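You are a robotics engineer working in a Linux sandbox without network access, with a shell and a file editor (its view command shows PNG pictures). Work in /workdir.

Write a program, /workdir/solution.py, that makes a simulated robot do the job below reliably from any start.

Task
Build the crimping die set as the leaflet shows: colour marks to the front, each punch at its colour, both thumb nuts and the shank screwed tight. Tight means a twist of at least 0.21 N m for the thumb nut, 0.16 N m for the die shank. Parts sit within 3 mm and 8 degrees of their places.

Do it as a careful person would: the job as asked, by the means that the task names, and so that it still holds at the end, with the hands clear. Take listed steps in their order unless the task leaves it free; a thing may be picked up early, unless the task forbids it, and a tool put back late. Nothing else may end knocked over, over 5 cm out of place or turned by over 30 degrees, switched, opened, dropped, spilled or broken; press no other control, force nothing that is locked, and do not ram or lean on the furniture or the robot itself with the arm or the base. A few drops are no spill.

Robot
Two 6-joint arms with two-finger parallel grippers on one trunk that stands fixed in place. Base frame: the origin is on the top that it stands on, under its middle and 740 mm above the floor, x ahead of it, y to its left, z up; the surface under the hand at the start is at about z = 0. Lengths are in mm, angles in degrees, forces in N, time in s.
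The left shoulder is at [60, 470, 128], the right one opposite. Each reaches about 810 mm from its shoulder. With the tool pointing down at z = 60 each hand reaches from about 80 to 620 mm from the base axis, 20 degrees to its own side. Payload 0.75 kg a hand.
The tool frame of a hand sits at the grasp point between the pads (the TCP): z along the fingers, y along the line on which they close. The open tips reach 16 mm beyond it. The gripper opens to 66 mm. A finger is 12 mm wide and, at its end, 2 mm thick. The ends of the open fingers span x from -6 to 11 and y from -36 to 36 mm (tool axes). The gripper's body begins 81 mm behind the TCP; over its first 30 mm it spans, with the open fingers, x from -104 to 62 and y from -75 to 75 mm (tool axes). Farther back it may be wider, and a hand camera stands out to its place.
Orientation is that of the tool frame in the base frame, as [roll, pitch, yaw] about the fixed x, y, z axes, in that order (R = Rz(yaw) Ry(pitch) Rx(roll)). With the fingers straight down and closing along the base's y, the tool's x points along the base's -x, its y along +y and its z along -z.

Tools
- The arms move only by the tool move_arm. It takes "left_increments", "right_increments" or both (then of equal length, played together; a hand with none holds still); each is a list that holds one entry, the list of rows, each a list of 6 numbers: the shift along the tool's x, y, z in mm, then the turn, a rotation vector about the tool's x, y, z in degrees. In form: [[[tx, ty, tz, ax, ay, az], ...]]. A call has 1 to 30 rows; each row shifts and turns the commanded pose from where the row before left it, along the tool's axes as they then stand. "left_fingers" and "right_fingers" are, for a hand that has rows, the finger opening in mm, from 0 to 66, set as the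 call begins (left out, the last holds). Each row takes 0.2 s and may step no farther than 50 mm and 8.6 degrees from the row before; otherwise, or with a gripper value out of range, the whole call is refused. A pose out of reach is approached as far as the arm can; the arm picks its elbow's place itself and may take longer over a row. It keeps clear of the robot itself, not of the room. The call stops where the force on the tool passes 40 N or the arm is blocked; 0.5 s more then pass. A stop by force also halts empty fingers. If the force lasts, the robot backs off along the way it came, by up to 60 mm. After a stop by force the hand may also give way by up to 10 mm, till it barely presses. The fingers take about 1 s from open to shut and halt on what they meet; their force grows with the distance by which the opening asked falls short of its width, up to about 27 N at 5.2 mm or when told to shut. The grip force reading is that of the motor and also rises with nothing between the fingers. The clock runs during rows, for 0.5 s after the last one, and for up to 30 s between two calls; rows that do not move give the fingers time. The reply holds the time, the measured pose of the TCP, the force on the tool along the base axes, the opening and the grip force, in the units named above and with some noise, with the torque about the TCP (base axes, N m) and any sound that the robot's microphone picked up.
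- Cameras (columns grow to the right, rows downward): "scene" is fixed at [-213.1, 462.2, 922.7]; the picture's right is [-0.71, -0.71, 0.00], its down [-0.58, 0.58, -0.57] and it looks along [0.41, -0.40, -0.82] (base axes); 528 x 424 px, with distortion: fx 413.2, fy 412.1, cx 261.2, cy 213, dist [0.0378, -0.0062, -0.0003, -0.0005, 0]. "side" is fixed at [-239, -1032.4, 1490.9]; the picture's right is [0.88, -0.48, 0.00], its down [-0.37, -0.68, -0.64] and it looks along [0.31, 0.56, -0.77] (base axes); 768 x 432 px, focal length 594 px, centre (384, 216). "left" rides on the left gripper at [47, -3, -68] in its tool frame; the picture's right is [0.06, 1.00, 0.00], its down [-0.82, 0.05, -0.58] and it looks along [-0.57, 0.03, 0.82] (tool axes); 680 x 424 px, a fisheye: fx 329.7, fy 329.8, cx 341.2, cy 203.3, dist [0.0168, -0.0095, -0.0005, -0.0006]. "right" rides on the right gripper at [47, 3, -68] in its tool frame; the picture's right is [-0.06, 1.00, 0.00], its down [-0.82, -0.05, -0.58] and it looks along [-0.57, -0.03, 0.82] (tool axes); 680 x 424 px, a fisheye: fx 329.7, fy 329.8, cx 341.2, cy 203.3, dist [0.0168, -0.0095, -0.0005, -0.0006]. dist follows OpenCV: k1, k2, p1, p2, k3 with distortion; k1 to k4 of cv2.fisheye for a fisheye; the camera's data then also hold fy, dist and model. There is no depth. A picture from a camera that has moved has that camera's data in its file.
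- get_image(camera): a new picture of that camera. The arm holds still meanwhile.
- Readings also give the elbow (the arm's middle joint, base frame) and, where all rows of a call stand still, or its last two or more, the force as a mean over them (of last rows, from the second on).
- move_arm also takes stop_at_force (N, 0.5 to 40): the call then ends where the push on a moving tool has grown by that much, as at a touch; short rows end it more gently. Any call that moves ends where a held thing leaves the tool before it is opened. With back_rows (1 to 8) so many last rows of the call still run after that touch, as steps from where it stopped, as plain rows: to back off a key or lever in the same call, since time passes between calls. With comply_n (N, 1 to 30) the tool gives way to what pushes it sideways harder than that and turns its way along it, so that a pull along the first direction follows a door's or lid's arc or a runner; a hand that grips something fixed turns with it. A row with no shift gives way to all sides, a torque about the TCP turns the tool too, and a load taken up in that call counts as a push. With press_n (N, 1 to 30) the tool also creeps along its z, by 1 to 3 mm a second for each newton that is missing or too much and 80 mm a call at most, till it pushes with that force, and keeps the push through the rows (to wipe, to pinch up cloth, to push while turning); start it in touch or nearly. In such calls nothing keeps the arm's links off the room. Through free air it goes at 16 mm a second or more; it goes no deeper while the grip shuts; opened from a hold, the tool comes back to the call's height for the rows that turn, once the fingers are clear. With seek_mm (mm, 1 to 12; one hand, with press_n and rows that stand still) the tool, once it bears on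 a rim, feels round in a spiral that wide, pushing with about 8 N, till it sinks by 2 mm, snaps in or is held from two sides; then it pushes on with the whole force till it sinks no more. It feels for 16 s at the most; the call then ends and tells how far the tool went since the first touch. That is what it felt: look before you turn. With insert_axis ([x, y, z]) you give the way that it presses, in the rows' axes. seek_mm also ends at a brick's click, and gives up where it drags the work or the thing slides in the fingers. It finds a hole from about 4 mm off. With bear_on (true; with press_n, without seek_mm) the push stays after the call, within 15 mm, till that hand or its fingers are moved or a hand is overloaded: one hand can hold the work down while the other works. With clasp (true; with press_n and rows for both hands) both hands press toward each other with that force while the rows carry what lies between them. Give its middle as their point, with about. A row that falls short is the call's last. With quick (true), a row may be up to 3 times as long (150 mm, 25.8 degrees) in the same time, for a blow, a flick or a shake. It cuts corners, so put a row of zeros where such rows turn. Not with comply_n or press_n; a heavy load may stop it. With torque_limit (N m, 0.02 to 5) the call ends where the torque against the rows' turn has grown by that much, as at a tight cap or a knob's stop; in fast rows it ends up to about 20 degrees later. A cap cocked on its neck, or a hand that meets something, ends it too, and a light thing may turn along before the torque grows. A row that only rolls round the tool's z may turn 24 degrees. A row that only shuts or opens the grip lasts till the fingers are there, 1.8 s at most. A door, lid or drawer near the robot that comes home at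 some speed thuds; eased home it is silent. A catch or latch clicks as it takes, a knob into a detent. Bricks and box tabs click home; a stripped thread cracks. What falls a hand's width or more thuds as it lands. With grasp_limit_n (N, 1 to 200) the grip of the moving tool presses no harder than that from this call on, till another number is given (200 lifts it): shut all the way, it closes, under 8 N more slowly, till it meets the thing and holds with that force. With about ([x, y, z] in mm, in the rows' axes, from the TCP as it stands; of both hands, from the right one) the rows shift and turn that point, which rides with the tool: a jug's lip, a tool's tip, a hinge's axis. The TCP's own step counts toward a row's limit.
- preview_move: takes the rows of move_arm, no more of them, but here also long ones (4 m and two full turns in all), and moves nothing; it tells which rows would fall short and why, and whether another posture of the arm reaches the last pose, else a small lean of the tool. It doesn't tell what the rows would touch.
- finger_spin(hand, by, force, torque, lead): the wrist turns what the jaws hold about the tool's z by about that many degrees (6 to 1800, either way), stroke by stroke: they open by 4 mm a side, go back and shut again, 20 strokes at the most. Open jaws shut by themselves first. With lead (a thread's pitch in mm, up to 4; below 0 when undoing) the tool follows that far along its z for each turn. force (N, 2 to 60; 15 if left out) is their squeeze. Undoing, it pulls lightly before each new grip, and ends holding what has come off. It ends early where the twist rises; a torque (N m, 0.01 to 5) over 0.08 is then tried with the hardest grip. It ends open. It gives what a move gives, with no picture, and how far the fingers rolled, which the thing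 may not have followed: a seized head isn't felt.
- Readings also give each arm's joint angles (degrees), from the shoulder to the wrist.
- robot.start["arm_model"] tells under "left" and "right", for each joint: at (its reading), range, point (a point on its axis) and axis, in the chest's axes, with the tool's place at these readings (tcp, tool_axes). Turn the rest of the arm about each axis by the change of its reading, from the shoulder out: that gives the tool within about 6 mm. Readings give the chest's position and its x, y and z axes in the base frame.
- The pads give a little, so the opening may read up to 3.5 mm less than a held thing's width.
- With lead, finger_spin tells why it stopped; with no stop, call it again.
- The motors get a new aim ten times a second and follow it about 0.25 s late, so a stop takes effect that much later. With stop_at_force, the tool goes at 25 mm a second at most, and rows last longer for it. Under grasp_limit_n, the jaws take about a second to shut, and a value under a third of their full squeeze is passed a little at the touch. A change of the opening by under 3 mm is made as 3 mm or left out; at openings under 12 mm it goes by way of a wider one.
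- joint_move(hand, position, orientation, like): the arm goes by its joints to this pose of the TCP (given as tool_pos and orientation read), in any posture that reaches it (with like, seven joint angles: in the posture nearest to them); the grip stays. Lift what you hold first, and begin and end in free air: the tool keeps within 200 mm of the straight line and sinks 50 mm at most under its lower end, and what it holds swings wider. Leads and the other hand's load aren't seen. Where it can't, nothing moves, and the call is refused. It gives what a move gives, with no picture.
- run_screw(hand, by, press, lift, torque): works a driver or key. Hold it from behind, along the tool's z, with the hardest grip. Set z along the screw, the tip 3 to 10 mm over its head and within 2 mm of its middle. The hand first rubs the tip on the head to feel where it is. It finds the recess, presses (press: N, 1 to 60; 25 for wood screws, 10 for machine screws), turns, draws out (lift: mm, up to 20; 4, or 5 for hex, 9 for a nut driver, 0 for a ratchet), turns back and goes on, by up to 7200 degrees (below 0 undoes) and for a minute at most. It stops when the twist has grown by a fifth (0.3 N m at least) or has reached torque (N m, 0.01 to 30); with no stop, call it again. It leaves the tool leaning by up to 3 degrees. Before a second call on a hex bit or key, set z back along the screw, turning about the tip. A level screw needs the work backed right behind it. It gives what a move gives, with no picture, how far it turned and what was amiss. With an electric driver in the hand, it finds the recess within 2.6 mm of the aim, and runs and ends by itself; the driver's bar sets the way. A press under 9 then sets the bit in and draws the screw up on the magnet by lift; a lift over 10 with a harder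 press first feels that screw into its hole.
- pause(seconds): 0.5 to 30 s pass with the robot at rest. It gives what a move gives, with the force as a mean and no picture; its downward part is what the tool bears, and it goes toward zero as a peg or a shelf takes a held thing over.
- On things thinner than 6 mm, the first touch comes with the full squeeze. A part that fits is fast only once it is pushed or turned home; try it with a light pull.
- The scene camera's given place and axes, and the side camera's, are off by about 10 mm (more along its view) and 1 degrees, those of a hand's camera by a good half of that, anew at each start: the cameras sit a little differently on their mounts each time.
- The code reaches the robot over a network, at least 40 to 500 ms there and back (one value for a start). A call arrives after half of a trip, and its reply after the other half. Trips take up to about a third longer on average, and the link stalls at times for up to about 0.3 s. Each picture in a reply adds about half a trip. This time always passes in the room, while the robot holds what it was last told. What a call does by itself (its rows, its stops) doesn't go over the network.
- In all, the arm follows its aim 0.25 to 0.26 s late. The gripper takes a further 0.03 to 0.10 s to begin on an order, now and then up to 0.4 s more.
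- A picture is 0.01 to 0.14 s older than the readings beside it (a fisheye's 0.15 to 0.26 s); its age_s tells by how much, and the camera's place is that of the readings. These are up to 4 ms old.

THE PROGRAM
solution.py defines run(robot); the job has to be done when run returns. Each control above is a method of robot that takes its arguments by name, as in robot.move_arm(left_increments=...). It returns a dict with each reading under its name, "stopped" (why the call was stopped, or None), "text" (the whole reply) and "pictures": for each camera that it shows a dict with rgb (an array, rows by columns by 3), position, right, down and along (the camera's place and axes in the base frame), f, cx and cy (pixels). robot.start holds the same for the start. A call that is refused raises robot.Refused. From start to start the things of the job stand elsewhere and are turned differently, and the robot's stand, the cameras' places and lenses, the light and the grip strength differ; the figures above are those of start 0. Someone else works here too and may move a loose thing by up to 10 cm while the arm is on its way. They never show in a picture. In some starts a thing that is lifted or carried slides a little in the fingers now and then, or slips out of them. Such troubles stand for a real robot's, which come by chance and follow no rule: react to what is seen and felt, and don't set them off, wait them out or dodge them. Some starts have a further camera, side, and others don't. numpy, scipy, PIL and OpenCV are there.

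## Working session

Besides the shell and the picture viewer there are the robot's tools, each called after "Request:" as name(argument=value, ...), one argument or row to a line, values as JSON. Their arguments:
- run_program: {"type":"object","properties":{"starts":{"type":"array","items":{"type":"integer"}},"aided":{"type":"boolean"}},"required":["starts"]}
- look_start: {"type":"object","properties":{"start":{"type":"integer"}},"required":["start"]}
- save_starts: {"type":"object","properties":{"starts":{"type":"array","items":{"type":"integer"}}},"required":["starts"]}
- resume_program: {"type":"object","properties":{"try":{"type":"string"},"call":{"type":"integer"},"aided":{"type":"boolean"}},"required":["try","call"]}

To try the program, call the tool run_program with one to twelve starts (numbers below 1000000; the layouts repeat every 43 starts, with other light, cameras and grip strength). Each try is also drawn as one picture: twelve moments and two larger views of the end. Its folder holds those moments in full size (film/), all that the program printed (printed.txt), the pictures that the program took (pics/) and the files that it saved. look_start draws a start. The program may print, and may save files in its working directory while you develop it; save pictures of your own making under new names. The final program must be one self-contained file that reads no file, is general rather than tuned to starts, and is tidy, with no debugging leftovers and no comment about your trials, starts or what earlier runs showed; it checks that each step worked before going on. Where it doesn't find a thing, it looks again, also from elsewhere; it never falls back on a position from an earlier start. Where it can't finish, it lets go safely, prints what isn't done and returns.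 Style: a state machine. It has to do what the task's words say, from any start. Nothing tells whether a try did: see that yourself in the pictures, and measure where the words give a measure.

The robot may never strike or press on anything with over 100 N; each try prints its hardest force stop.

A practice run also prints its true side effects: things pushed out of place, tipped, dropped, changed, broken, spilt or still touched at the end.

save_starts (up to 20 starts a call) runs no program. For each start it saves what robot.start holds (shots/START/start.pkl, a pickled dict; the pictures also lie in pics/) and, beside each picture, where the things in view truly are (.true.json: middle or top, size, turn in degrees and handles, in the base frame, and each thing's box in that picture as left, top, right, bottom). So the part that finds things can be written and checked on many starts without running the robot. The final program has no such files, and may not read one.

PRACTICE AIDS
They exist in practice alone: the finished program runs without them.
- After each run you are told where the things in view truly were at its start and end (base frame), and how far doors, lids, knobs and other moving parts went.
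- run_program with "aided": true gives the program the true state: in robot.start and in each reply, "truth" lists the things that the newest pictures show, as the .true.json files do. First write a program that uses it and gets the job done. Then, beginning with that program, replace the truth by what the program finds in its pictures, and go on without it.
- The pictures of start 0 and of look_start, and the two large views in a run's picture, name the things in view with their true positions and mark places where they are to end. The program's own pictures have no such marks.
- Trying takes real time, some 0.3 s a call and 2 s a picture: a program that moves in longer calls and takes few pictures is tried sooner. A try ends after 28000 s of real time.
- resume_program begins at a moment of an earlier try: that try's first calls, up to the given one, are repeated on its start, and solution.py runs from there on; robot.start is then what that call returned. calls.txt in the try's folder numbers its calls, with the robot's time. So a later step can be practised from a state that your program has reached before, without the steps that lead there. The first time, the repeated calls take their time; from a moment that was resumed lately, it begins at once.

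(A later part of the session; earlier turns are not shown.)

```bash
cd /workdir && cat src/8_cell.py src/99_dev.py
```

```text
# ---------------------------------------------------------------- looking and getting about

SURVEY_SPOTS = ((230, 350), (400, 350), (520, 300), (500, 90), (370, 110), (230, 100), (80, 110), (90, 280))


def finger_offset(view):
    """Where, within 16 mm of their supposed place, the dark fingers stand out best from the picture."""
    edges, bright = finger_edges(view.gap).edges, cv2.GaussianBlur(view.lab[..., 0], (0, 0), 2)
    pixels, normals = view.image_edges(view.tool, edges[:, :3], edges[:, 3:])
    middles = np.repeat(pixels.reshape(2, -1, 2).mean(1), len(pixels) // 2, axis=0)
    outward = normals * np.sign(((pixels - middles) * normals).sum(1, keepdims=True))
    offsets = np.array(list(product(np.arange(-16, 17, 1.6), repeat=3)))
    pixels = project(apply(inverse(view.arm.mount), edges[:, :3] + offsets[:, None]))
    contrast = sample(bright, pixels + 5 * outward) - sample(bright, pixels - 5 * outward)
    return offsets[np.clip(contrast, -15, 15).mean(1).argmax()]


def guess_shoe(view, assembly, covers):
    """Looks for the shoe by its colour and edges, without a hint of its place."""
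    likeness, best = view.likeness("shoe"), Fit(np.eye(4))
    for middle, _, _ in view.blobs(likeness, 1500)[:2]:
        x, y, _ = view.ground(middle, SHOE_TOP)
        options = [view.overlap(likeness, SHOE_BLOCK, on_table(x, y, yaw), 40) for yaw in range(0, 180, 6)]
        score, place = max(options, key=lambda option: option[0])
        if score > 0.35:
            place = view.overlap(likeness, SHOE_BLOCK, place, 10)[1]
            fit = view.fit(assembly, place, covers, (25, 25, 25, 6, 6, 6), (9, 7, 5, 4, 3, 2, 1.5, 1.2, 1.2))
            best = max(best, fit, key=lambda fit: fit.support * fit.count)
    return best


def front_vote(view, shoe):
    """How much brighter the place of the shoe's white front mark is than the place opposite."""
    spots = apply(shoe, [FRONT_MARK, np.multiply(FRONT_MARK, (-1, -1, 1))])
    pixels = view.pixels(spots)
    if not (in_picture(pixels) * sample(view.open_pixels, pixels)).all() or SHOE.moved(shoe).hides(view.camera[:3, 3], spots + (0, 0, 3), 2).any():
        return 0.0
    front, back = sample(cv2.GaussianBlur(view.lab[..., 0], (0, 0), 1.5), pixels)
    return front - back


class Cell:
    """Both arms at the bench, one working at a time, and what is in the working hand."""

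    def __init__(self, robot):
        self.arms = [Arm(robot, "right"), Arm(robot, "left")]
        self.bench = Bench()
        self.arm = self.arms[1]
        self.load = None            # the part in the hand
        self.held = np.eye(4)       # its pose in the tool frame

    def use(self, arm):
        if arm is not self.arm:
            self.park()
            self.arm = arm

    def park(self):
        self.travel(shift(330, SHOULDER[self.arm.side][1], 230) @ pointing_down(0), OPEN)

    def cloud(self):
        """Points over the hand and its load, in the tool frame."""
        if self.load:
            return np.vstack([gripper_cloud(self.arm.gap), apply(self.held, self.load.kind.shape.cloud)])
        return np.vstack([gripper_cloud(OPEN), gripper_cloud(min(self.arm.gap, 40))])

    def travel(self, goal, opening=None):
        arm = self.arm
        if not arm.aim_known:
            arm.regain_aim()
        arm.sweep(route(arm, goal, self.bench.obstacles(), self.cloud()), None if self.load else opening, 0.7 if self.load else 1)

    def get_clear(self):
        """Rises straight up until the hand and its load are over what stands around them."""
        lowest = min(apply(self.arm.tool, self.cloud()), key=lambda point: point[2])
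        near_shoe = norm(lowest[:2] - self.bench.shoe[:2, 3]) < 135
        height = (PILLAR_TOP + 10 if near_shoe else 58) - lowest[2]
        if height > 0:
            self.arm.rise(height, step=8)

    def view_of(self, arm, target, distances=(350, 420), leans=(-12, 0, 12)):
        """Goes to the handiest clear viewpoint and takes a picture; None if there is none."""
        def effort(option):
            tool, distance, lean = option
            return abs(arm.joints_for(tool) - arm.joints) @ (1, 1, 1, 0.7, 0.7, 0.4) / 4 + 40 * distances.index(distance) + 25 * leans.index(lean)

        obstacles, cloud = self.bench.obstacles(), self.cloud()
        for tool, _, _ in sorted(viewpoints(arm, np.array(target, float), distances, leans), key=effort):
            if free_space(obstacles, cloud, tool) > TRAVEL_MARGIN + 5:
                self.use(arm)
                self.travel(tool, OPEN)
                return arm.look()
        return None

    def nearest_arm(self, point):
        return min(self.arms, key=lambda arm: norm(point[:2] - SHOULDER[arm.side][:2]))

    def survey(self):
        """Pictures of the whole table."""
        views = (self.view_of(arm, (x, np.copysign(y, SHOULDER[arm.side][1]), 0)) for arm in self.arms for x, y in SURVEY_SPOTS)
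        return [view for view in views if view]

    def covers(self, view):
        """The fingers and their load."""
        return view.covers() + self.load.kind.shape.moved(view.tool @ self.held) if self.load else view.covers()

    def sight_fingers(self, arm, views):
        """Finds how the camera sits on the hand, from the mean of its pictures, in which only the fingers are sharp."""
        view = View(arm, np.mean([view.rgb for view in views if view.arm is arm], axis=0))
        tool = view.tool
        fit = view.fit(finger_edges(view.gap), tool, Shape(), (12, 12, 12, 0.7, 0.7, 0.7), (6, 4, 3, 2, 1.5, 1.2), tool @ shift(*finger_offset(view)))
        note("fingers", arm.side, fit.support, twist(inverse(tool) @ fit.pose))  #D
        if fit.support < 0.6:
            raise Trouble(f"the {arm.side} camera does not show its fingers")
        arm.note_sighting(view, "fingers", fit)
        calibrate([arm], np.eye(4))

    def sight_shoe(self, view):
        """Adds the shoe in this picture to the calibration; tells whether it was seen well."""
        shoe, covers = self.bench.shoe, view.covers()
        fit = view.fit(SHOE, shoe, covers, (15, 15, 15, 4, 4, 4), (5, 4, 3, 2, 1.5, 1.2, 1.2), view.slide(SHOE, shoe, covers, 24))
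        if fit.support < 0.8 and (guess := guess_shoe(view, SHOE, covers)).support > fit.support and apart(guess.pose, shoe) < 90:
            place = guess.pose @ about_z(180 * (guess.pose[:3, 0] @ shoe[:3, 0] < 0))
            fit = view.fit(SHOE, place, covers, (15, 15, 15, 4, 4, 4), (1.5, 1.2))
        note("shoe", view.n, view.arm.side, fit.support, fit.count, twist(inverse(shoe) @ fit.pose))  #D
        if fit.support > 0.7 and fit.count > 150:
            view.arm.note_sighting(view, "shoe", fit)
            self.bench.shoe = calibrate(self.arms, shoe)
            return True
        return False

    def circle_shoe(self, arm):
        """Pictures of the shoe from postures that differ as much as they can."""
        obstacles, cloud = self.bench.obstacles(), gripper_cloud(OPEN)
        options = [(arm.joints_for(tool), tool, distance)
                   for tool, distance, _ in viewpoints(arm, self.bench.shoe[:3, 3] + (0, 0, 30), (250, 300, 360, 440), (-25, -10, 5, 20, 35))
                   if tool[2, 3] > 150 and free_space(obstacles, cloud, tool, 60) > 50]
        if not options:
            raise Trouble(f"the {arm.side} camera cannot get a view of the shoe")
        chosen = [min(options, key=lambda option: option[2] + abs(option[0][3:] - (0, 70, 0)).sum())]
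        for _ in range(7):
            chosen.append(max(options, key=lambda option: min(norm((option[0] - q) * (1, 1, 1, 1, 1, 0.6)) for q, _, _ in chosen) - option[2] / 6))
        self.use(arm)
        while chosen:
            _, tool, _ = chosen.pop(int(np.argmin([abs(q - arm.joints).max() for q, _, _ in chosen])))
            self.travel(tool)
            yield arm.look()

    def calibrate_on_shoe(self, survey):
        """Finds the shoe, the arms' errors and the shoe's front; gives the pictures taken for it."""
        bluest = sorted(survey, key=lambda view: -view.likeness("shoe").sum())[:5]
        fit = max((guess_shoe(view, SHOE, view.covers()) for view in bluest), key=lambda fit: fit.support * fit.count)
        if fit.support < 0.55:
            raise Trouble("the shoe was not found")
        self.bench.shoe = on_table(*fit.pose[:2, 3], heading(fit.pose))
        views, missed = [], []
        for arm in self.arms[::-1]:
            for view in self.circle_shoe(arm):
                views.append(view)
                if not self.sight_shoe(view):
                    missed.append(view)
        for view in survey + missed:
            if in_picture(view.pixels(self.bench.shoe[:3, 3]), 40):
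                self.sight_shoe(view)
        if min(len(arm.sightings) for arm in self.arms) < 4:
            raise Trouble("the shoe was not seen well enough to calibrate the arms")
        votes = [front_vote(view, self.bench.shoe) for view in views]
        note("front", np.array(votes))  #D
        if sum(votes) < 0:
            self.bench.shoe = self.bench.shoe @ about_z(180)
            for arm in self.arms:
                arm.sightings.clear()
        return views

    def sight_part(self, view, part):
        """Refines the place of a part on the table; tells whether it is there."""
        kind, rest = part.kind, part.rest
        covers = view.covers() + self.bench.obstacles(part)
        score, place = view.overlap(view.likeness(kind.colour), rest.patch, part.place, 24)
        fits = [fit_lying(view, kind, rest, start, covers) for start in (part.place, place, view.slide(rest.shape, part.place, covers, 16))]
        fit = max(fits, key=lambda fit: fit.support)
        note("  part", view.n, kind.name, rest.name, score, fit.support, fit.count, twist(inverse(part.place) @ fit.pose))  #D
        FITS.append(("part", view.n, kind.name, rest.name, fit.pose @ rest.part, fit.support))  #D
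        if score < 0.3 or fit.support < 0.35 or score + fit.support < 1:
            return False
        part.place = levelled(fit.pose)
        return True

    def sight_load(self, view):
        """Refines how the part sits between the fingers; tells whether it is seen there."""
        pinch = shift(*TIP - (0, 0, 4))
        shape, place, covers = self.load.kind.shape.moved(inverse(pinch) @ self.held), view.tool @ pinch, view.covers()
        doubt = 3, 0.6, 3, 1.5, 4, 1.5
        best = view.fit(shape, place, covers, doubt, (5, 3, 2, 1.5, 1.2, 1.2))
        if best.support < 0.6:
            for x, z, tilt in product((0, -4, 4), (0, 4, 8), (0, -10, 10)):
                fit = view.fit(shape, place @ pose((x, 0, z), (0, tilt, 0)), covers, doubt, (8, 5, 3, 2, 1.5, 1.2))
                best = fit if fit.support > best.support + 0.08 else best
        note("  load", view.n, best.support, best.count, twist(inverse(place) @ best.pose))  #D
        if best.support < 0.4:
            return False
        self.held = pinch @ inverse(place) @ best.pose @ inverse(pinch) @ self.held
        FITS.append(("load", view.n, self.load.kind.name, None, view.tool @ self.held, best.support))  #D
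        return True

    def sight_assembly(self, view, shoe, without=None):
        """The shoe's pose as this picture shows it, starting from a guess."""
        assembly, covers = self.bench.assembly(without), self.covers(view)
        if without:
            covers += without.shape.moved(shoe)
        doubt = 3, 3, 2, 0.5, 0.5, 1.5
        fit = view.fit(assembly, shoe, covers, doubt, (4, 3, 2, 1.5, 1.2, 1.2))
        if fit.support < 0.6:
            fit = max(fit, view.fit(assembly, view.slide(assembly, shoe, covers, 30), covers, doubt), key=lambda fit: fit.support)
        note("  shoe", view.n, fit.support, fit.count, twist(inverse(shoe) @ fit.pose))  #D
        FITS.append(("shoe", view.n, [(p.kind.name, p.place) for p in self.bench.parts if p.step and p is not without], None, fit.pose, fit.support))  #D
        if fit.support < 0.42:
            return None
        self.bench.shoe = on_table(*fit.pose[:2, 3], heading(fit.pose))
        return fit.pose

    def sight_seated(self, view, shoe, part, doubt):
        """Fits one part on the shoe; the fit's pose is in the shoe's frame."""
        covers = self.covers(view) + self.bench.assembly(without=part).moved(shoe)
        fit = view.fit(part.kind.shape, shoe @ part.place, covers, doubt, (3, 2, 1.5, 1.2, 1.2))
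        FITS.append(("seated", view.n, part.kind.name, shoe @ part.place, fit.pose, fit.support))  #D
        fit.pose = inverse(shoe) @ fit.pose
        note("  seated", view.n, part.kind.name, fit.support, fit.count, twist(inverse(part.step.seat) @ fit.pose))  #D
        return fit

    def find_shoe_again(self):
        """Looks for a shoe that is no longer where it was."""
        bench = self.bench
        for arm, leans in product([self.arm] if self.load else self.arms, ((0, -12), (12, 24))):
            view = self.view_of(arm, bench.shoe[:3, 3] + (0, 0, 30), (330, 400, 470), leans)
            fit = view and guess_shoe(view, bench.assembly(), self.covers(view))
            if fit and fit.support > 0.5:
                bench.shoe = on_table(*fit.pose[:2, 3], heading(fit.pose) + 180 * (fit.pose[:3, 0] @ bench.shoe[:3, 0] < 0))
                return
        raise Trouble("the shoe was not found again")


def _fixed(robot):  #D
    kinds = list(dict.fromkeys([s.kind for s in STEPS] + [RACK]))  #D
    return [robot, Arm, Bench, Cell, Job, Part, Move, Shape] + kinds + STEPS + [r for k in kinds for r in k.rests]  #D
def snapshot(job, state):  #D
    ids = {id(o): i for i, o in enumerate(_fixed(job.arm.robot))}  #D
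    class P(pickle.Pickler):  #D
        def persistent_id(self, o): return ids.get(id(o))  #D
    P(open(f"s{CALLS[0]}.pkl", "wb")).dump((job, state.__name__, CALLS[0]))  #D
def restore(robot, path):  #D
    fixed = _fixed(robot)  #D
    class U(pickle.Unpickler):  #D
        def persistent_load(self, i): return fixed[i]  #D
    job, name, CALLS[0] = U(open(path, "rb")).load()  #D
    return job, name  #D
_run = run  #D
def run(robot):  #D
    if robot.start["t"] < 1: return _run(robot)  #D
    job, name = restore(robot, RESUME)  #D
    for k, v in vars(Job(robot)).items(): vars(job).setdefault(k, v)  #D
    for k, v in vars(Cell(robot)).items(): vars(job.cell).setdefault(k, v)  #D
    for a in job.cell.arms: [vars(a).setdefault(k, v) for k, v in vars(Arm(robot, a.side)).items()]  #D
    job.run(getattr(job, STATE or name))  #D
```

```bash
cd /workdir && cat src/9_job.py
```

```text
# ---------------------------------------------------------------- the job

TRIES = 6                   # setbacks allowed within one step of the leaflet
THREAD_PITCH = 1.5


class Job:
    """The state machine. Each state is a method that returns the next state, or raises Trouble."""

    def __init__(self, robot):
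        self.cell = Cell(robot)
        self.bench = self.cell.bench
        self.step = self.part = self.move = None
        self.seat = None            # the part's pose on the shoe that is aimed at
        self.shoe = None            # the shoe's pose as the working arm last saw it
        self.setbacks = 0
        self.refused = []           # postures that did not work
        self.tight = set()

    @property
    def arm(self):
        return self.cell.arm

    def open_steps(self):
        done = [part.step for part in self.bench.parts if part.step]
        return [step for step in STEPS if step not in done or (step.torque and step not in self.tight)]

    def run(self, state):
        while state:
            note(f"== {state.__name__} t={self.arm.t:.0f} calls={CALLS[0]}"); snapshot(self, state)  #D
            try:
                state = state()
            except Trouble as trouble:
                print(f"{state.__name__}: {trouble}")
                note("TROUBLE", trouble); self.troubles = getattr(self, "troubles", 0) + 1  #D
                if self.troubles > STOP_AFTER: break  #D
                self.setbacks += 1
                state = None if state == self.finish else self.recover if self.setbacks <= TRIES else self.finish
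        missing = [step.kind.name for step in self.open_steps()]
        print("Not done: " + ", ".join(missing) if missing else "The die set is built.")

    def survey(self):
        cell, bench = self.cell, self.bench
        views = cell.survey()
        for arm in cell.arms:
            arm.sightings.clear()
            cell.sight_fingers(arm, views)
        closer = cell.calibrate_on_shoe(views)
        bare, seen = bare_table(views + closer)
        leaflet = find_leaflet(bare, seen)
        if leaflet is not None:
            bench.leaflet = leaflet_shape().moved(leaflet)
        bench.bare, self.shoe = bare, bench.shoe
        bench.update(views)
        pickle.dump((self.bench.shoe, {a.side: a.errors for a in cell.arms}), open("cal.pkl", "wb"))  #D
        return self.choose

    def choose(self):
        """Picks the next part and plans its move; like parts may take each other's seats."""
        steps = self.open_steps()
        if not steps:
            return self.finish
        if STOP_AT == len(STEPS) - len(steps): return None  #D
        self.step = steps[0]
        if self.bench.missing:
            return self.search
        parts = [part for part in self.bench.loose if part.kind is self.step.kind]
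        options = [(self.planner(part, step).plan(), part, step) for part in parts for step in steps if step.kind is part.kind]
        options = [option for option in options if option[0]] or self.clearing(parts)
        if not options:
            raise Trouble(f"no way to move the {self.step.kind.name}")
        self.move, self.part, self.step = min(options, key=lambda option: option[0].cost)
        note("plan", self.part.kind.name, self.part.rest.name, self.part.place[:2, 3], self.move.arm.side, self.move.cost, self.move.rest and self.move.rest.name, self.move.target[:3, 3], self.move.arm.joints_for(self.move.target @ self.move.grasp))  #D
        return self.approach

    def planner(self, part, step, *ignored):
        return Planner(self.cell.arms, self.bench, part, step, self.refused, ignored)

    def clearing(self, blocked):
        """A move that takes away a neighbour of one of the blocked parts, best one that alone is in the way."""
        options = []
        for part, other in product(blocked, self.bench.loose):
            space = other.shape.clearance(part.shape.cloud, 90)
            if space < 90 and other is not part and other.kind is not RACK:
                options.append((self.planner(part, self.step, other).plan() is None, space, other, part))
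        for _, _, other, part in sorted(options, key=lambda option: option[:2]):
            if move := self.planner(other, self.step).put_aside(part):
                return [(move, other, self.step)]
        return []

    def search(self):
        """Looks for a missing part: about where it was last known to be, then over the whole table."""
        cell, bench, part = self.cell, self.bench, self.bench.missing[0]
        near = [] if part.place is None else part.place[:2, 3] + ((0, 0), (-90, 0), (0, 110), (90, 0), (0, -110))
        for x, y in [*near, *((x, side * y) for side in (-1, 1) for x, y in SURVEY_SPOTS)]:
            spot = np.array([x, y, 0.0])
            view = cell.view_of(cell.nearest_arm(spot), spot, (250, 300, 360, 420), (0, 12, -12) if self.setbacks % 2 else (-12, 0, 12))
            if view:
                bench.update([view], any_way=[part.kind])
                if part not in bench.missing:
                    return self.choose
        raise Trouble(f"the {part.kind.name} was not found")

    def approach(self):
        """Brings the open fingers over the part, and looks twice that it lies as planned."""
        cell, part, move = self.cell, self.part, self.move
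        planned, opening = part.pose, spans(part.kind, move.grasp)[1]
        cell.use(move.arm)
        cell.travel(shift(z=HOVER) @ planned @ move.grasp, OPEN)
        if not cell.sight_part(self.arm.look(), part):
            part.rest = None
            raise Trouble(f"the {part.kind.name} is not where it was")
        change = twist(inverse(planned) @ part.pose)
        if norm(change[:3]) > 9 or norm(change[3:]) > 12:
            raise Trouble(f"the {part.kind.name} lies otherwise than planned")
        over = np.vstack(part.shape.corners)[:, 2].max() - apply(part.pose @ move.grasp, TIP)[2] + 4
        self.arm.close_in(shift(z=over + 3) @ part.pose @ move.grasp, tolerance=2, opening=opening)
        if not cell.sight_part(self.arm.look(), part):
            raise Trouble(f"the {part.kind.name} is no longer seen under the fingers")
        self.arm.close_in(shift(z=over) @ part.pose @ move.grasp)
        return self.grasp

    def grasp(self):
        arm, part = self.arm, self.part
        width, opening = spans(part.kind, self.move.grasp)
        left = arm.lower(part.pose @ self.move.grasp, lambda left: 6 if left > 7 else 2.5, force=6)
        if left > 3.5:
            raise Trouble(f"the fingers met something beside the {part.kind.name}")
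        arm.set_fingers(0)
        note("  gap", arm.friction * 10, arm.gap, width, arm.grip, twist(inverse(part.pose @ self.move.grasp) @ arm.tool))  #D
        if not -4.5 < arm.gap - width < 1.5:
            arm.set_fingers(opening)
            raise Trouble(f"the fingers did not close on the {part.kind.name}")
        held = inverse(arm.tool) @ part.pose
        planned = inverse(self.move.grasp)
        planned[[0, 2], 3] = held[[0, 2], 3]
        self.cell.load, self.cell.held, self.grip_gap = part, planned, arm.gap
        part.place, part.rest = part.pose, None
        return self.lift

    def lift(self):
        if self.part.kind in PUNCHES:
            self.arm.rise(30, step=6)
        else:
            self.arm.rise(8)
        self.arm.rise(35)
        self.check_load(self.arm.look())
        return self.set_down if self.move.rest else self.align

    def check_load(self, view):
        if self.arm.gap < 3 or not self.cell.sight_load(view):
            raise Trouble(f"the {self.part.kind.name} is not seen between the fingers")

    def set_down(self):
        cell, arm, part, move = self.cell, self.arm, self.part, self.move
        cell.travel(shift(z=55) @ move.target @ inverse(cell.held))
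        self.check_load(arm.look())
        goal, middle = move.target @ inverse(cell.held), apply(cell.held, (0, 0, part.kind.height / 2))
        left = arm.lower(shift(z=-4) @ goal, lambda left: 7 if left > 16 else 2.5, force=4, points=middle) - 4
        if left > 6:
            self.bench.rule_out(move.target[:3, 3])
            raise Trouble(f"the {part.kind.name} met something over the table")
        self.let_go()
        place = move.target @ inverse(move.rest.part)
        if abs(place[2, 2] - 1) > 0.01:
            place = move.target @ about_y(180) @ shift(z=-part.kind.height) @ inverse(move.rest.part)
        part.rest, part.place = move.rest, on_table(*place[:2, 3], heading(place))
        self.back_off(50)
        return self.choose

    def let_go(self):
        self.arm.relax()
        self.arm.set_fingers(self.arm.gap + 11)
        self.cell.load = None

    def back_off(self, height):
        self.arm.rise(16, step=8)
        self.arm.rise(height - 16)

    def seat_tool(self):
        """The tool's pose that would put the held part in its seat."""
        return self.shoe @ self.seat @ inverse(self.cell.held)

    def feet(self):
        """Points of the held part that have to be right for it to go in, in the tool frame."""
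        reach = 0.75 * self.part.kind.shape.bounds[:, 1, 0].max() * bool(self.part.kind.period)
        return apply(self.cell.held, [(-reach, 0, 0), (reach, 0, 0)])

    def sight_seat(self):
        """Takes a picture, and measures in it both the held part and its seat."""
        cell, view = self.cell, self.arm.look()
        self.check_load(view)
        self.shoe = cell.sight_assembly(view, self.shoe)
        if self.shoe is None:
            raise Trouble("the shoe is not where it was")
        for host in (part for part in self.bench.parts if part.kind is self.step.host):
            fit = cell.sight_seated(view, self.shoe, host, (0.7, 0.7, 0.7, 0.4, 0.4, 0.5))
            if fit.support > 0.5:
                self.shoe = self.shoe @ fit.pose @ inverse(host.step.seat)

    def align(self):
        """Brings the held part over its seat, looking from ever nearer."""
        cell, arm, step = self.cell, self.arm, self.step
        self.shoe = self.bench.shoe
        self.seat = step.seat @ about_z(heading(inverse(self.shoe @ step.seat) @ self.move.target))
        heights = np.linspace(max(PILLAR_TOP + 8 - step.seat[2, 3], step.entry + 32), step.entry + ENTRY_HOVER, 6)
        cell.travel(shift(z=next((z for z in heights if arm.room(shift(z=z) @ self.seat_tool()) > 1), heights[-1])) @ self.seat_tool())
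        self.sight_seat()
        arm.close_in(shift(z=step.entry + 6) @ self.seat_tool(), self.feet(), tolerance=1.5)
        if step.snug < step.entry:
            arm.lower(shift(z=step.snug + 6) @ self.seat_tool(), lambda left: 7, points=self.feet())
        self.sight_seat()
        arm.close_in(shift(z=step.snug + 2) @ self.seat_tool(), self.feet(), tolerance=0.45)
        return self.screw if step.torque else self.insert

    def insert(self):
        arm, step, feet = self.arm, self.step, self.feet()
        left = arm.lower(shift(z=-3) @ self.seat_tool(), lambda left: 2 if left > step.snug else 3 if left < 11 else 7,
                         points=feet, guided=step.snug - 3) - 3
        note("  left", left)  #D
        if left > 3:
            self.arm.look()  #D
            arm.seek()
            left = arm.miss(self.seat_tool(), feet)[1]
            note("  seek", *arm.miss(self.seat_tool(), feet))  #D
        if left > 3:
            self.arm.look()  #D
            raise Trouble(f"the {step.kind.name} sticks {left:.0f} mm over its seat")
        return self.release

    def screw(self):
        arm, step, foot = self.arm, self.step, self.feet()
        left = arm.lower(self.seat_tool(), lambda left: 1.5, force=5, points=foot)
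        note("  left", left)  #D
        self.arm.look()  #D
        for _ in range(3):
            arm.call("finger_spin", hand=arm.side, by=720, torque=step.torque * 1.5, lead=THREAD_PITCH)
            note("  spin", *arm.miss(self.seat_tool(), foot), arm.gap, [l for l in arm.text.split("\n") if not l.startswith(("left_", "right_", "chest"))])  #D
            self.arm.look()  #D
        self.tight.add(step)
        return self.release

    def release(self):
        part = self.part
        self.let_go()
        part.step, part.place = self.step, self.seat
        self.back_off(45)
        return self.verify

    def verify(self):
        cell, part, view = self.cell, self.part, self.arm.look()
        shoe = cell.sight_assembly(view, self.shoe, without=part)
        if shoe is not None:
            cell.sight_seated(view, shoe, part, (1.5, 1.5, 3, 3, 3, 3))
        self.setbacks = 0
        return self.choose

    def recover(self):
        """Gets the hand clear after a setback, and works out what is in it."""
        cell, arm = self.cell, self.arm
        if self.bench.bare is None:
            return self.survey
        arm.set_fingers(arm.opening)
        if cell.load and arm.gap < 3:
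            cell.load.place, cell.load = arm.tool, None
        cell.get_clear()
        if not cell.load:
            return self.choose
        if self.shoe is None:
            cell.find_shoe_again()
        elif self.move.rest or self.setbacks % 2 == 0:
            return self.put_down
        return self.align

    def put_down(self):
        """Plans to set the held part on the table, so that it can be taken anew."""
        self.move = self.planner(self.part, self.step).put_down(self.arm, inverse(self.cell.held))
        if not self.move:
            raise Trouble(f"no place to put the {self.part.kind.name} down")
        return self.set_down

    def finish(self):
        self.cell.park()


def run(robot):
    job = Job(robot)
    job.run(job.survey)
```

```bash
cd /workdir && cat src/7_plan.py src/6_bench.py
```

```text
# ---------------------------------------------------------------- choosing arm, grasp and way

HOVER = 55.0            # over a grasp, where the part is looked at
ENTRY_HOVER = 14.0      # over the height at which a part starts to engage
RELAY_COST = 10.0
FITTING_LEANS, CARRYING_LEANS = (0, 10, -10, 18, 25), (0, 12, -12, 24, -24, 34, 42)
NEXT_REST = {"lying": "upright", "on end": "upright", "on its side": "on end"}


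@dataclass
class Move:
    """One pick and place. grasp is the tool's pose in the part's frame; target the part's pose at the end."""
    arm: Arm
    grasp: np.ndarray
    target: np.ndarray
    cost: float
    rest: Rest = None       # how it will lie on the table; None if it goes to its seat


def cheapest(moves):
    return min((move for move in moves if move), key=lambda move: move.cost, default=None)


def any_move(_):
    return Move(None, None, None, 3 * RELAY_COST)


def spans(kind, grasp):
    """The part's width between the pads, and the opening with which the fingers come down around it."""
    bounds = kind.shape.moved(inverse(grasp)).bounds
    low, high = bounds[:, 0], bounds[:, 1]
    between = (low[:, 2] < TIP[2] - 1) & (high[:, 2] > 0) & (low[:, 0] < 8) & (high[:, 0] > 0)
    width = 2 * abs(bounds[between, :, 1]).max() if between.any() else kind.width
    return width, min(OPEN, width + 18)


def strain(q):
    """How awkward a posture is for careful work."""
    stretched, flat_wrist, near_limit = max(0, 45 - q[2]) / 12, max(0, 35 - q[4]) / 15, max(0, 14 - joint_room(q)) / 7
    return stretched ** 2 + flat_wrist ** 2 + near_limit ** 2 + (q[5] / 140) ** 2


class Planner:
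    """Plans the next move of one part among the things on the bench."""

    def __init__(self, arms, bench, part, step, refused, ignored=()):
        self.arms, self.bench, self.part, self.kind, self.step, self.refused = arms, bench, part, part.kind, step, refused
        self.obstacles = bench.obstacles(part, *ignored)
        self.seat = bench.shoe @ step.seat

    def best_tool(self, arm, tools, cloud, hover, least):
        """Cost and index of the best of these tool poses, each reached straight down from hover above it."""
        ranked = []
        for index, tool in enumerate(tools):
            postures = [arm.joints_for(shift(z=z) @ tool) for z in (0, hover)]
            if min(map(joint_room, postures)) > 1 and not any(abs(postures[0] - q).max() < 9 for side, q in self.refused if side == arm.side):
                ranked.append((max(map(strain, postures)), index))
        best = np.inf, None
        for cost, index in sorted(ranked):
            if cost >= best[0]:
                break
            points = apply(tools[index], cloud)
            if points[:, 2].min() < 1 or points[cloud[:, 2] < -30, 2].min() < 9:
                continue
            space = min(self.obstacles.clearance(points[cloud[:, 2] < limit] + (0, 0, z), 18) for z, limit in ((0, -3), (12, 20), (30, 20), (hover, 20)))
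            if space > least and self.obstacles.clearance(points, 5) > 0.8:
                best = min(best, (cost + (max(0, 14 - space) / 4) ** 2, index))
        return best

    def picks(self, arm, part, leans, turning):
        """Grasps by which the arm can take the part, with their costs."""
        kind, placed = self.kind, part.pose
        vertical = abs(placed[2, 2]) > 0.9
        across = placed[:3, 2 if part.rest.name == "on its side" else 1]
        facing = np.degrees(np.arctan2(-across[0], across[1]))
        for lean, yaw in product(leans, (facing, facing + 180)[:1 if vertical and not kind.period else 2]):
            tool = pointing_down(yaw, lean)
            if part.rest.name == "upright":
                tool[:3, 3] = apply(placed, (0, 0, kind.pinch)) - tool[:3, :3] @ (TIP * (not self.step.torque, 1, 1) + (0, 0, -abs(lean) / 14))
            else:
                ahead = rotation((0, 0, yaw))[:, 0] * -np.sign(lean) * turning * (kind.period > 0 or not vertical)
                middle = apply(placed, (0, 0, kind.height / 2))
                reach = np.vstack(part.shape.corners) - middle
                point = middle + ahead * max(0, (reach @ ahead).max() - 8) + (0, 0, max(0, reach[:, 2].max() - 14))
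                tool[:3, 3] = point - tool[:3, :3] @ (TIP - (0, 0, 4))
            grasp = inverse(placed) @ tool
            turns = [about_z(angle) for angle in range(0, 360 if vertical and not kind.period else 1, 15)]
            cost, index = self.best_tool(arm, [placed @ turn @ grasp for turn in turns], gripper_cloud(spans(kind, grasp)[1]), HOVER, 4)
            if index is not None:
                yield cost, turns[index] @ grasp, lean

    def seating(self, arm, grasp):
        """Cost and pose of the best way to hold the part in its seat with this grasp."""
        targets = [self.seat @ about_z(angle) for angle in range(0, 360, self.kind.period or 15)]
        cloud = gripper_cloud(min(OPEN, spans(self.kind, grasp)[0] + 8))
        cost, index = self.best_tool(arm, [target @ grasp for target in targets], cloud, self.step.entry + ENTRY_HOVER, 2.5)
        return cost, None if index is None else targets[index]

    def direct(self, part):
        if part.rest.name != "upright":
            return None
        best = None
        for lean, arm in product(FITTING_LEANS[:1] if self.step.torque else FITTING_LEANS, self.arms):
            if best is None or (lean / 10) ** 2 < best.cost:
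                for cost, grasp, _ in self.picks(arm, part, [lean], False):
                    seating, target = self.seating(arm, grasp)
                    if target is not None:
                        best = cheapest([best, Move(arm, grasp, target, 0.5 * cost + seating + (lean / 10) ** 2)])
        return best

    def spots(self, rest, arms):
        """Free places on the table for the part, those handiest for the arms first."""
        def far(spot):
            return sum((max(0, abs(norm(spot - SHOULDER[arm.side][:2]) - 360) - 50) / 50) ** 2 for arm in arms) + norm(spot - self.seat[:2, 3]) / 400

        (x0, y0, _), (x1, y1, _) = rest.shape.bounds[:, 0].min(0) - 6, rest.shape.bounds[:, 1].max(0) + 6
        footprint = np.array(list(product(np.arange(x0, x1 + 8, 8), np.arange(y0, y1 + 8, 8), [8])))
        for spot in sorted(np.array(list(product(range(40, 520, 22), range(-440, 441, 22))), float), key=far):
            places = [on_table(*spot, yaw) for yaw in range(0, 360, 30)]
            if self.obstacles.clearance(np.array([[*spot, 8]])) > 30:
                places = [place for place in places if self.bench.is_bare(apply(place, footprint)).all()
                          and self.obstacles.clearance(apply(place, footprint)) > 16]
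                if places:
                    yield places

    def via_table(self, part, rest, then):
        """The best move that sets the part down to lie in this way; then gives the move that would follow."""
        turning = rest is not part.rest
        leans = (-38, -34, 52, 56) if turning else CARRYING_LEANS if part.rest.name == "upright" else (0, 12, -12)
        picks = [(arm, *pick) for arm in self.arms for pick in self.picks(arm, part, leans, turning)]
        return self.placing(picks, rest, turning, then) if picks else None

    def placing(self, picks, rest, turning, then):
        fitters = [arm for arm in self.arms if norm(self.seat[:2, 3] - SHOULDER[arm.side][:2]) < 640]
        fitter = min(fitters or self.arms, key=lambda arm: norm(self.seat[:2, 3] - SHOULDER[arm.side][:2]))
        carrier = min(picks, key=lambda pick: pick[1])[0]
        lift = shift(z=-self.kind.raised * (rest.name == "upright"))
        flips = [about_z(0), about_z(180)] + [about_y(180) @ shift(z=-self.kind.height) @ about_z(a) for a in (0, 180) if self.kind.reversible]
        moves = []
        for places, _ in zip(self.spots(rest, [carrier] if turning else [carrier, fitter]), range(40)):
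            if self.kind.period:
                groups = [[place] for place in places]
            else:
                groups = [places] if rest.name != "lying" else [[place] for place in places]
            for group in groups:
                options = []
                for arm, cost, grasp, lean in picks:
                    targets = [place @ lift @ rest.part @ (flip if turning else np.eye(4)) for place in group for flip in flips[:4 if turning else 1]]
                    if not self.kind.period and not turning and abs(rest.part[2, 2]) > 0.9:
                        grasp_turn = about_z(-heading(grasp))
                        targets = [target @ grasp_turn for target in targets]
                    targets = [target for target in targets if (target @ grasp)[2, 2] < -0.5 and abs((target @ grasp)[2, 1]) < 0.1]
                    cloud = gripper_cloud(spans(self.kind, grasp)[1])
                    placing, index = self.best_tool(arm, [target @ grasp for target in targets], cloud, HOVER, 6)
                    if index is not None:
                        options.append(Move(arm, grasp, targets[index], 0.5 * (cost + placing) + (not turning) * (lean / 25) ** 2, rest))
                move = cheapest(options)
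                following = move and then(Part(self.kind, rest, group[0]))
                if following:
                    move.cost += RELAY_COST + following.cost
                    moves.append(move)
            if len(moves) >= 5:
                break
        return cheapest(moves)

    def turn_over(self, part):
        """A move that brings a part a quarter turn nearer to standing."""
        name = NEXT_REST.get(part.rest.name, "on end" if self.kind.period else "lying")
        rest = next((rest for rest in self.kind.rests if rest.name == name), None)
        return rest and self.via_table(part, rest, lambda later: (name == "upright" and self.direct(later)) or any_move(later))

    def put_down(self, arm, grasp):
        """A move that sets the held part down in any way that its grasp allows."""
        moves = (self.placing([(arm, 0, grasp, 0)], rest, rest.name != "upright", any_move) for rest in self.kind.rests)
        return next((move for move in moves if move), None)

    def put_aside(self, blocked):
        """A move that takes the part away from one that it blocks."""
        return self.via_table(self.part, self.part.rest, lambda later: apart(later.place, blocked.place) > 130 and any_move(later))

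    def plan(self):
        part = self.part
        if part.rest.name != "upright":
            return self.turn_over(part) or self.via_table(part, part.rest, self.turn_over)
        direct = self.direct(part)
        if direct and direct.cost < RELAY_COST + 2:
            return direct
        return cheapest([direct, self.via_table(part, part.rest, self.direct)])


# ---------------------------------------------------------------- the bench and the ways across it

SIGHT = np.array([341.0, 120.0])     # the pixel at which things are looked at: clear of the fingers
TRAVEL_MARGIN = 24.0


class Bench:
    """What is known to stand on the table."""

    def __init__(self):
        self.shoe = None
        self.leaflet = leaflet_shape(760).moved(shift(470))
        self.parts = [Part(step.kind) for step in STEPS] + [Part(RACK)]
        self.bare = None

    @property
    def loose(self):
        return [part for part in self.parts if part.rest is not None]

    @property
    def missing(self):
        return [part for part in self.parts if part.rest is None and not part.step and part.kind is not RACK]

    def assembly(self, without=None):
        """The shoe with all that is on it, in its own frame."""
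        return sum((part.shape for part in self.parts if part.step and part is not without), SHOE)

    def fixtures(self):
        if self.shoe is None:
            return MAST + ARM_BASES + self.leaflet + Shape().box(300, 400, 0, 130, x=300)
        return MAST + ARM_BASES + self.leaflet + self.assembly().moved(self.shoe)

    def obstacles(self, *without):
        return sum((part.shape for part in self.loose if part not in without), self.fixtures())

    def is_bare(self, points):
        cells = np.round((np.asarray(points)[:, :2] - MAP_CORNER) / MAP_CELL).astype(int)
        return self.bare[tuple(np.clip(cells, 0, np.subtract(self.bare.shape, 1)).T)] > 0.5

    def rule_out(self, point):
        """Notes that the table is not free about this point."""
        self.bare[norm(MAP_POINTS[..., :2] - point[:2], 2) < 35] = 0

    def is_on_table(self, part):
        x, y = part.place[:2, 3]
        ring = [(x + 45 * np.cos(a), y + 45 * np.sin(a)) for a in np.arange(16) * np.pi / 8]
        return -45 < x < 740 and abs(y) < 640 and self.is_bare(ring).mean() > 0.4

    def update(self, views, any_way=()):
        """Takes in where the pictures show the loose parts; a part that has gone from its place counts as lost."""
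        wanted = [part for part in self.parts if not part.step]
        fixtures = self.fixtures()
        found = [part for part in find_parts(views, list(dict.fromkeys(part.kind for part in wanted)), fixtures, any_way)
                 if part.score > 0.4 and self.is_on_table(part)]
        clears = [view.clear_of(fixtures) for view in views]
        unconfirmed = []
        for part in wanted:
            same = [new for new in found if new.kind is part.kind and part.rest and apart(new.place, part.place) < 20]
            if same:
                found.remove(same[0])
                part.rest, part.place = same[0].rest, same[0].place
                continue
            if part.rest and part.kind is not RACK:
                likenesses = [view.likeness(part.kind.colour) for view in views]
                evidence = colour_evidence(part, views, likenesses, clears)
                if evidence is not None and evidence < 0.2:
                    part.rest = None
            unconfirmed.append(part)
        for new in found:
            owners = [part for part in unconfirmed if part.kind is new.kind
                      and (part.rest is None or (new.score > 0.6 and apart(new.place, part.place) < 125))]
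            if owners and not any(clash(new, part) for part in self.loose if part not in owners):
                part = min(owners, key=lambda part: part.rest is not None)
                part.rest, part.place = new.rest, new.place
                unconfirmed.remove(part)
                note("found", part.kind.name, part.rest.name, new.score, part.place[:3, 3], heading(part.place))  #D


def free_space(obstacles, cloud, tool, enough=40.0):
    points = apply(tool, cloud)
    return min(obstacles.clearance(points, enough), points[:, 2].min())


def raised(arm, joints, height):
    """Joint angles that lift the tool to the height, or as near to it as the arm gets."""
    tool = arm.tool_at(joints)
    lifted = shift(z=max(0.0, height - tool[2, 3])) @ tool
    inward = unit(np.r_[SHOULDER[arm.side][:2] - tool[:2, 3], 0])
    for pull in (0, 15, 30, 50, 75, 100, -25, -50):
        candidate = arm.joints_for(shift(*pull * inward) @ lifted)
        if joint_room(candidate) > min(0, joint_room(joints) - 1):
            return candidate
    return joints


def route(arm, goal, obstacles, cloud):
    """Joint waypoints from where the arm is to the goal: up, across and down, no higher than needed."""
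    start, end = arm.joints, arm.joints_for(goal)
    ends = [(tool[:3, 3], free_space(obstacles, cloud, tool) - 4) for tool in (arm.tool, goal)]

    def spare(q):
        tool = arm.tool_at(q)
        needed = min([TRAVEL_MARGIN] + [space + 0.15 * norm(tool[:3, 3] - place) for place, space in ends])
        return free_space(obstacles, cloud, tool) - needed

    def least_spare(path):
        least = np.inf
        for a, b in zip([start] + path, path):
            for q in np.linspace(a, b, 2 + int(abs(a - b) @ (8, 8, 6, 3, 3, 2) / 20))[1:]:
                least = min(least, spare(q))
                if least < best[0]:
                    return least
        return least

    def paths():
        if abs(start - end).max() < 25:
            yield [end]
        for height in (130, 165, 200, 240, 290):
            yield [raised(arm, start, height), raised(arm, end, height), end]
        chance = np.random.default_rng(0)
        for scatter in np.linspace(5, 35, 40):
            up, over = raised(arm, start, 240), raised(arm, end, 240)
            yield [up, np.clip((up + over) / 2 + scatter * chance.normal(size=6), JOINT_LOW, JOINT_HIGH), over, end]

    best = -14.0, None
    for path in paths():
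        best = max(best, (least_spare(path), path), key=lambda option: option[0])
        if best[0] >= 0:
            break
    if best[1] is None:
        raise Trouble(f"no clear way for the {arm.side} arm")
    return best[1]


def viewpoints(arm, target, distances, leans):
    """Reachable tool poses from which the camera sees the target clear of the fingers."""
    sight = arm.mount[:3, :3] @ rays(SIGHT)
    for distance, lean, yaw in product(distances, leans, range(0, 360, 20)):
        tool = pointing_down(yaw, lean)
        tool[:3, 3] = target - tool[:3, :3] @ (arm.mount[:3, 3] + distance * sight)
        if arm.room(tool) > 3 and norm(tool[:2, 3] - SHOULDER[arm.side][:2]) > 170:
            yield tool, distance, lean
```

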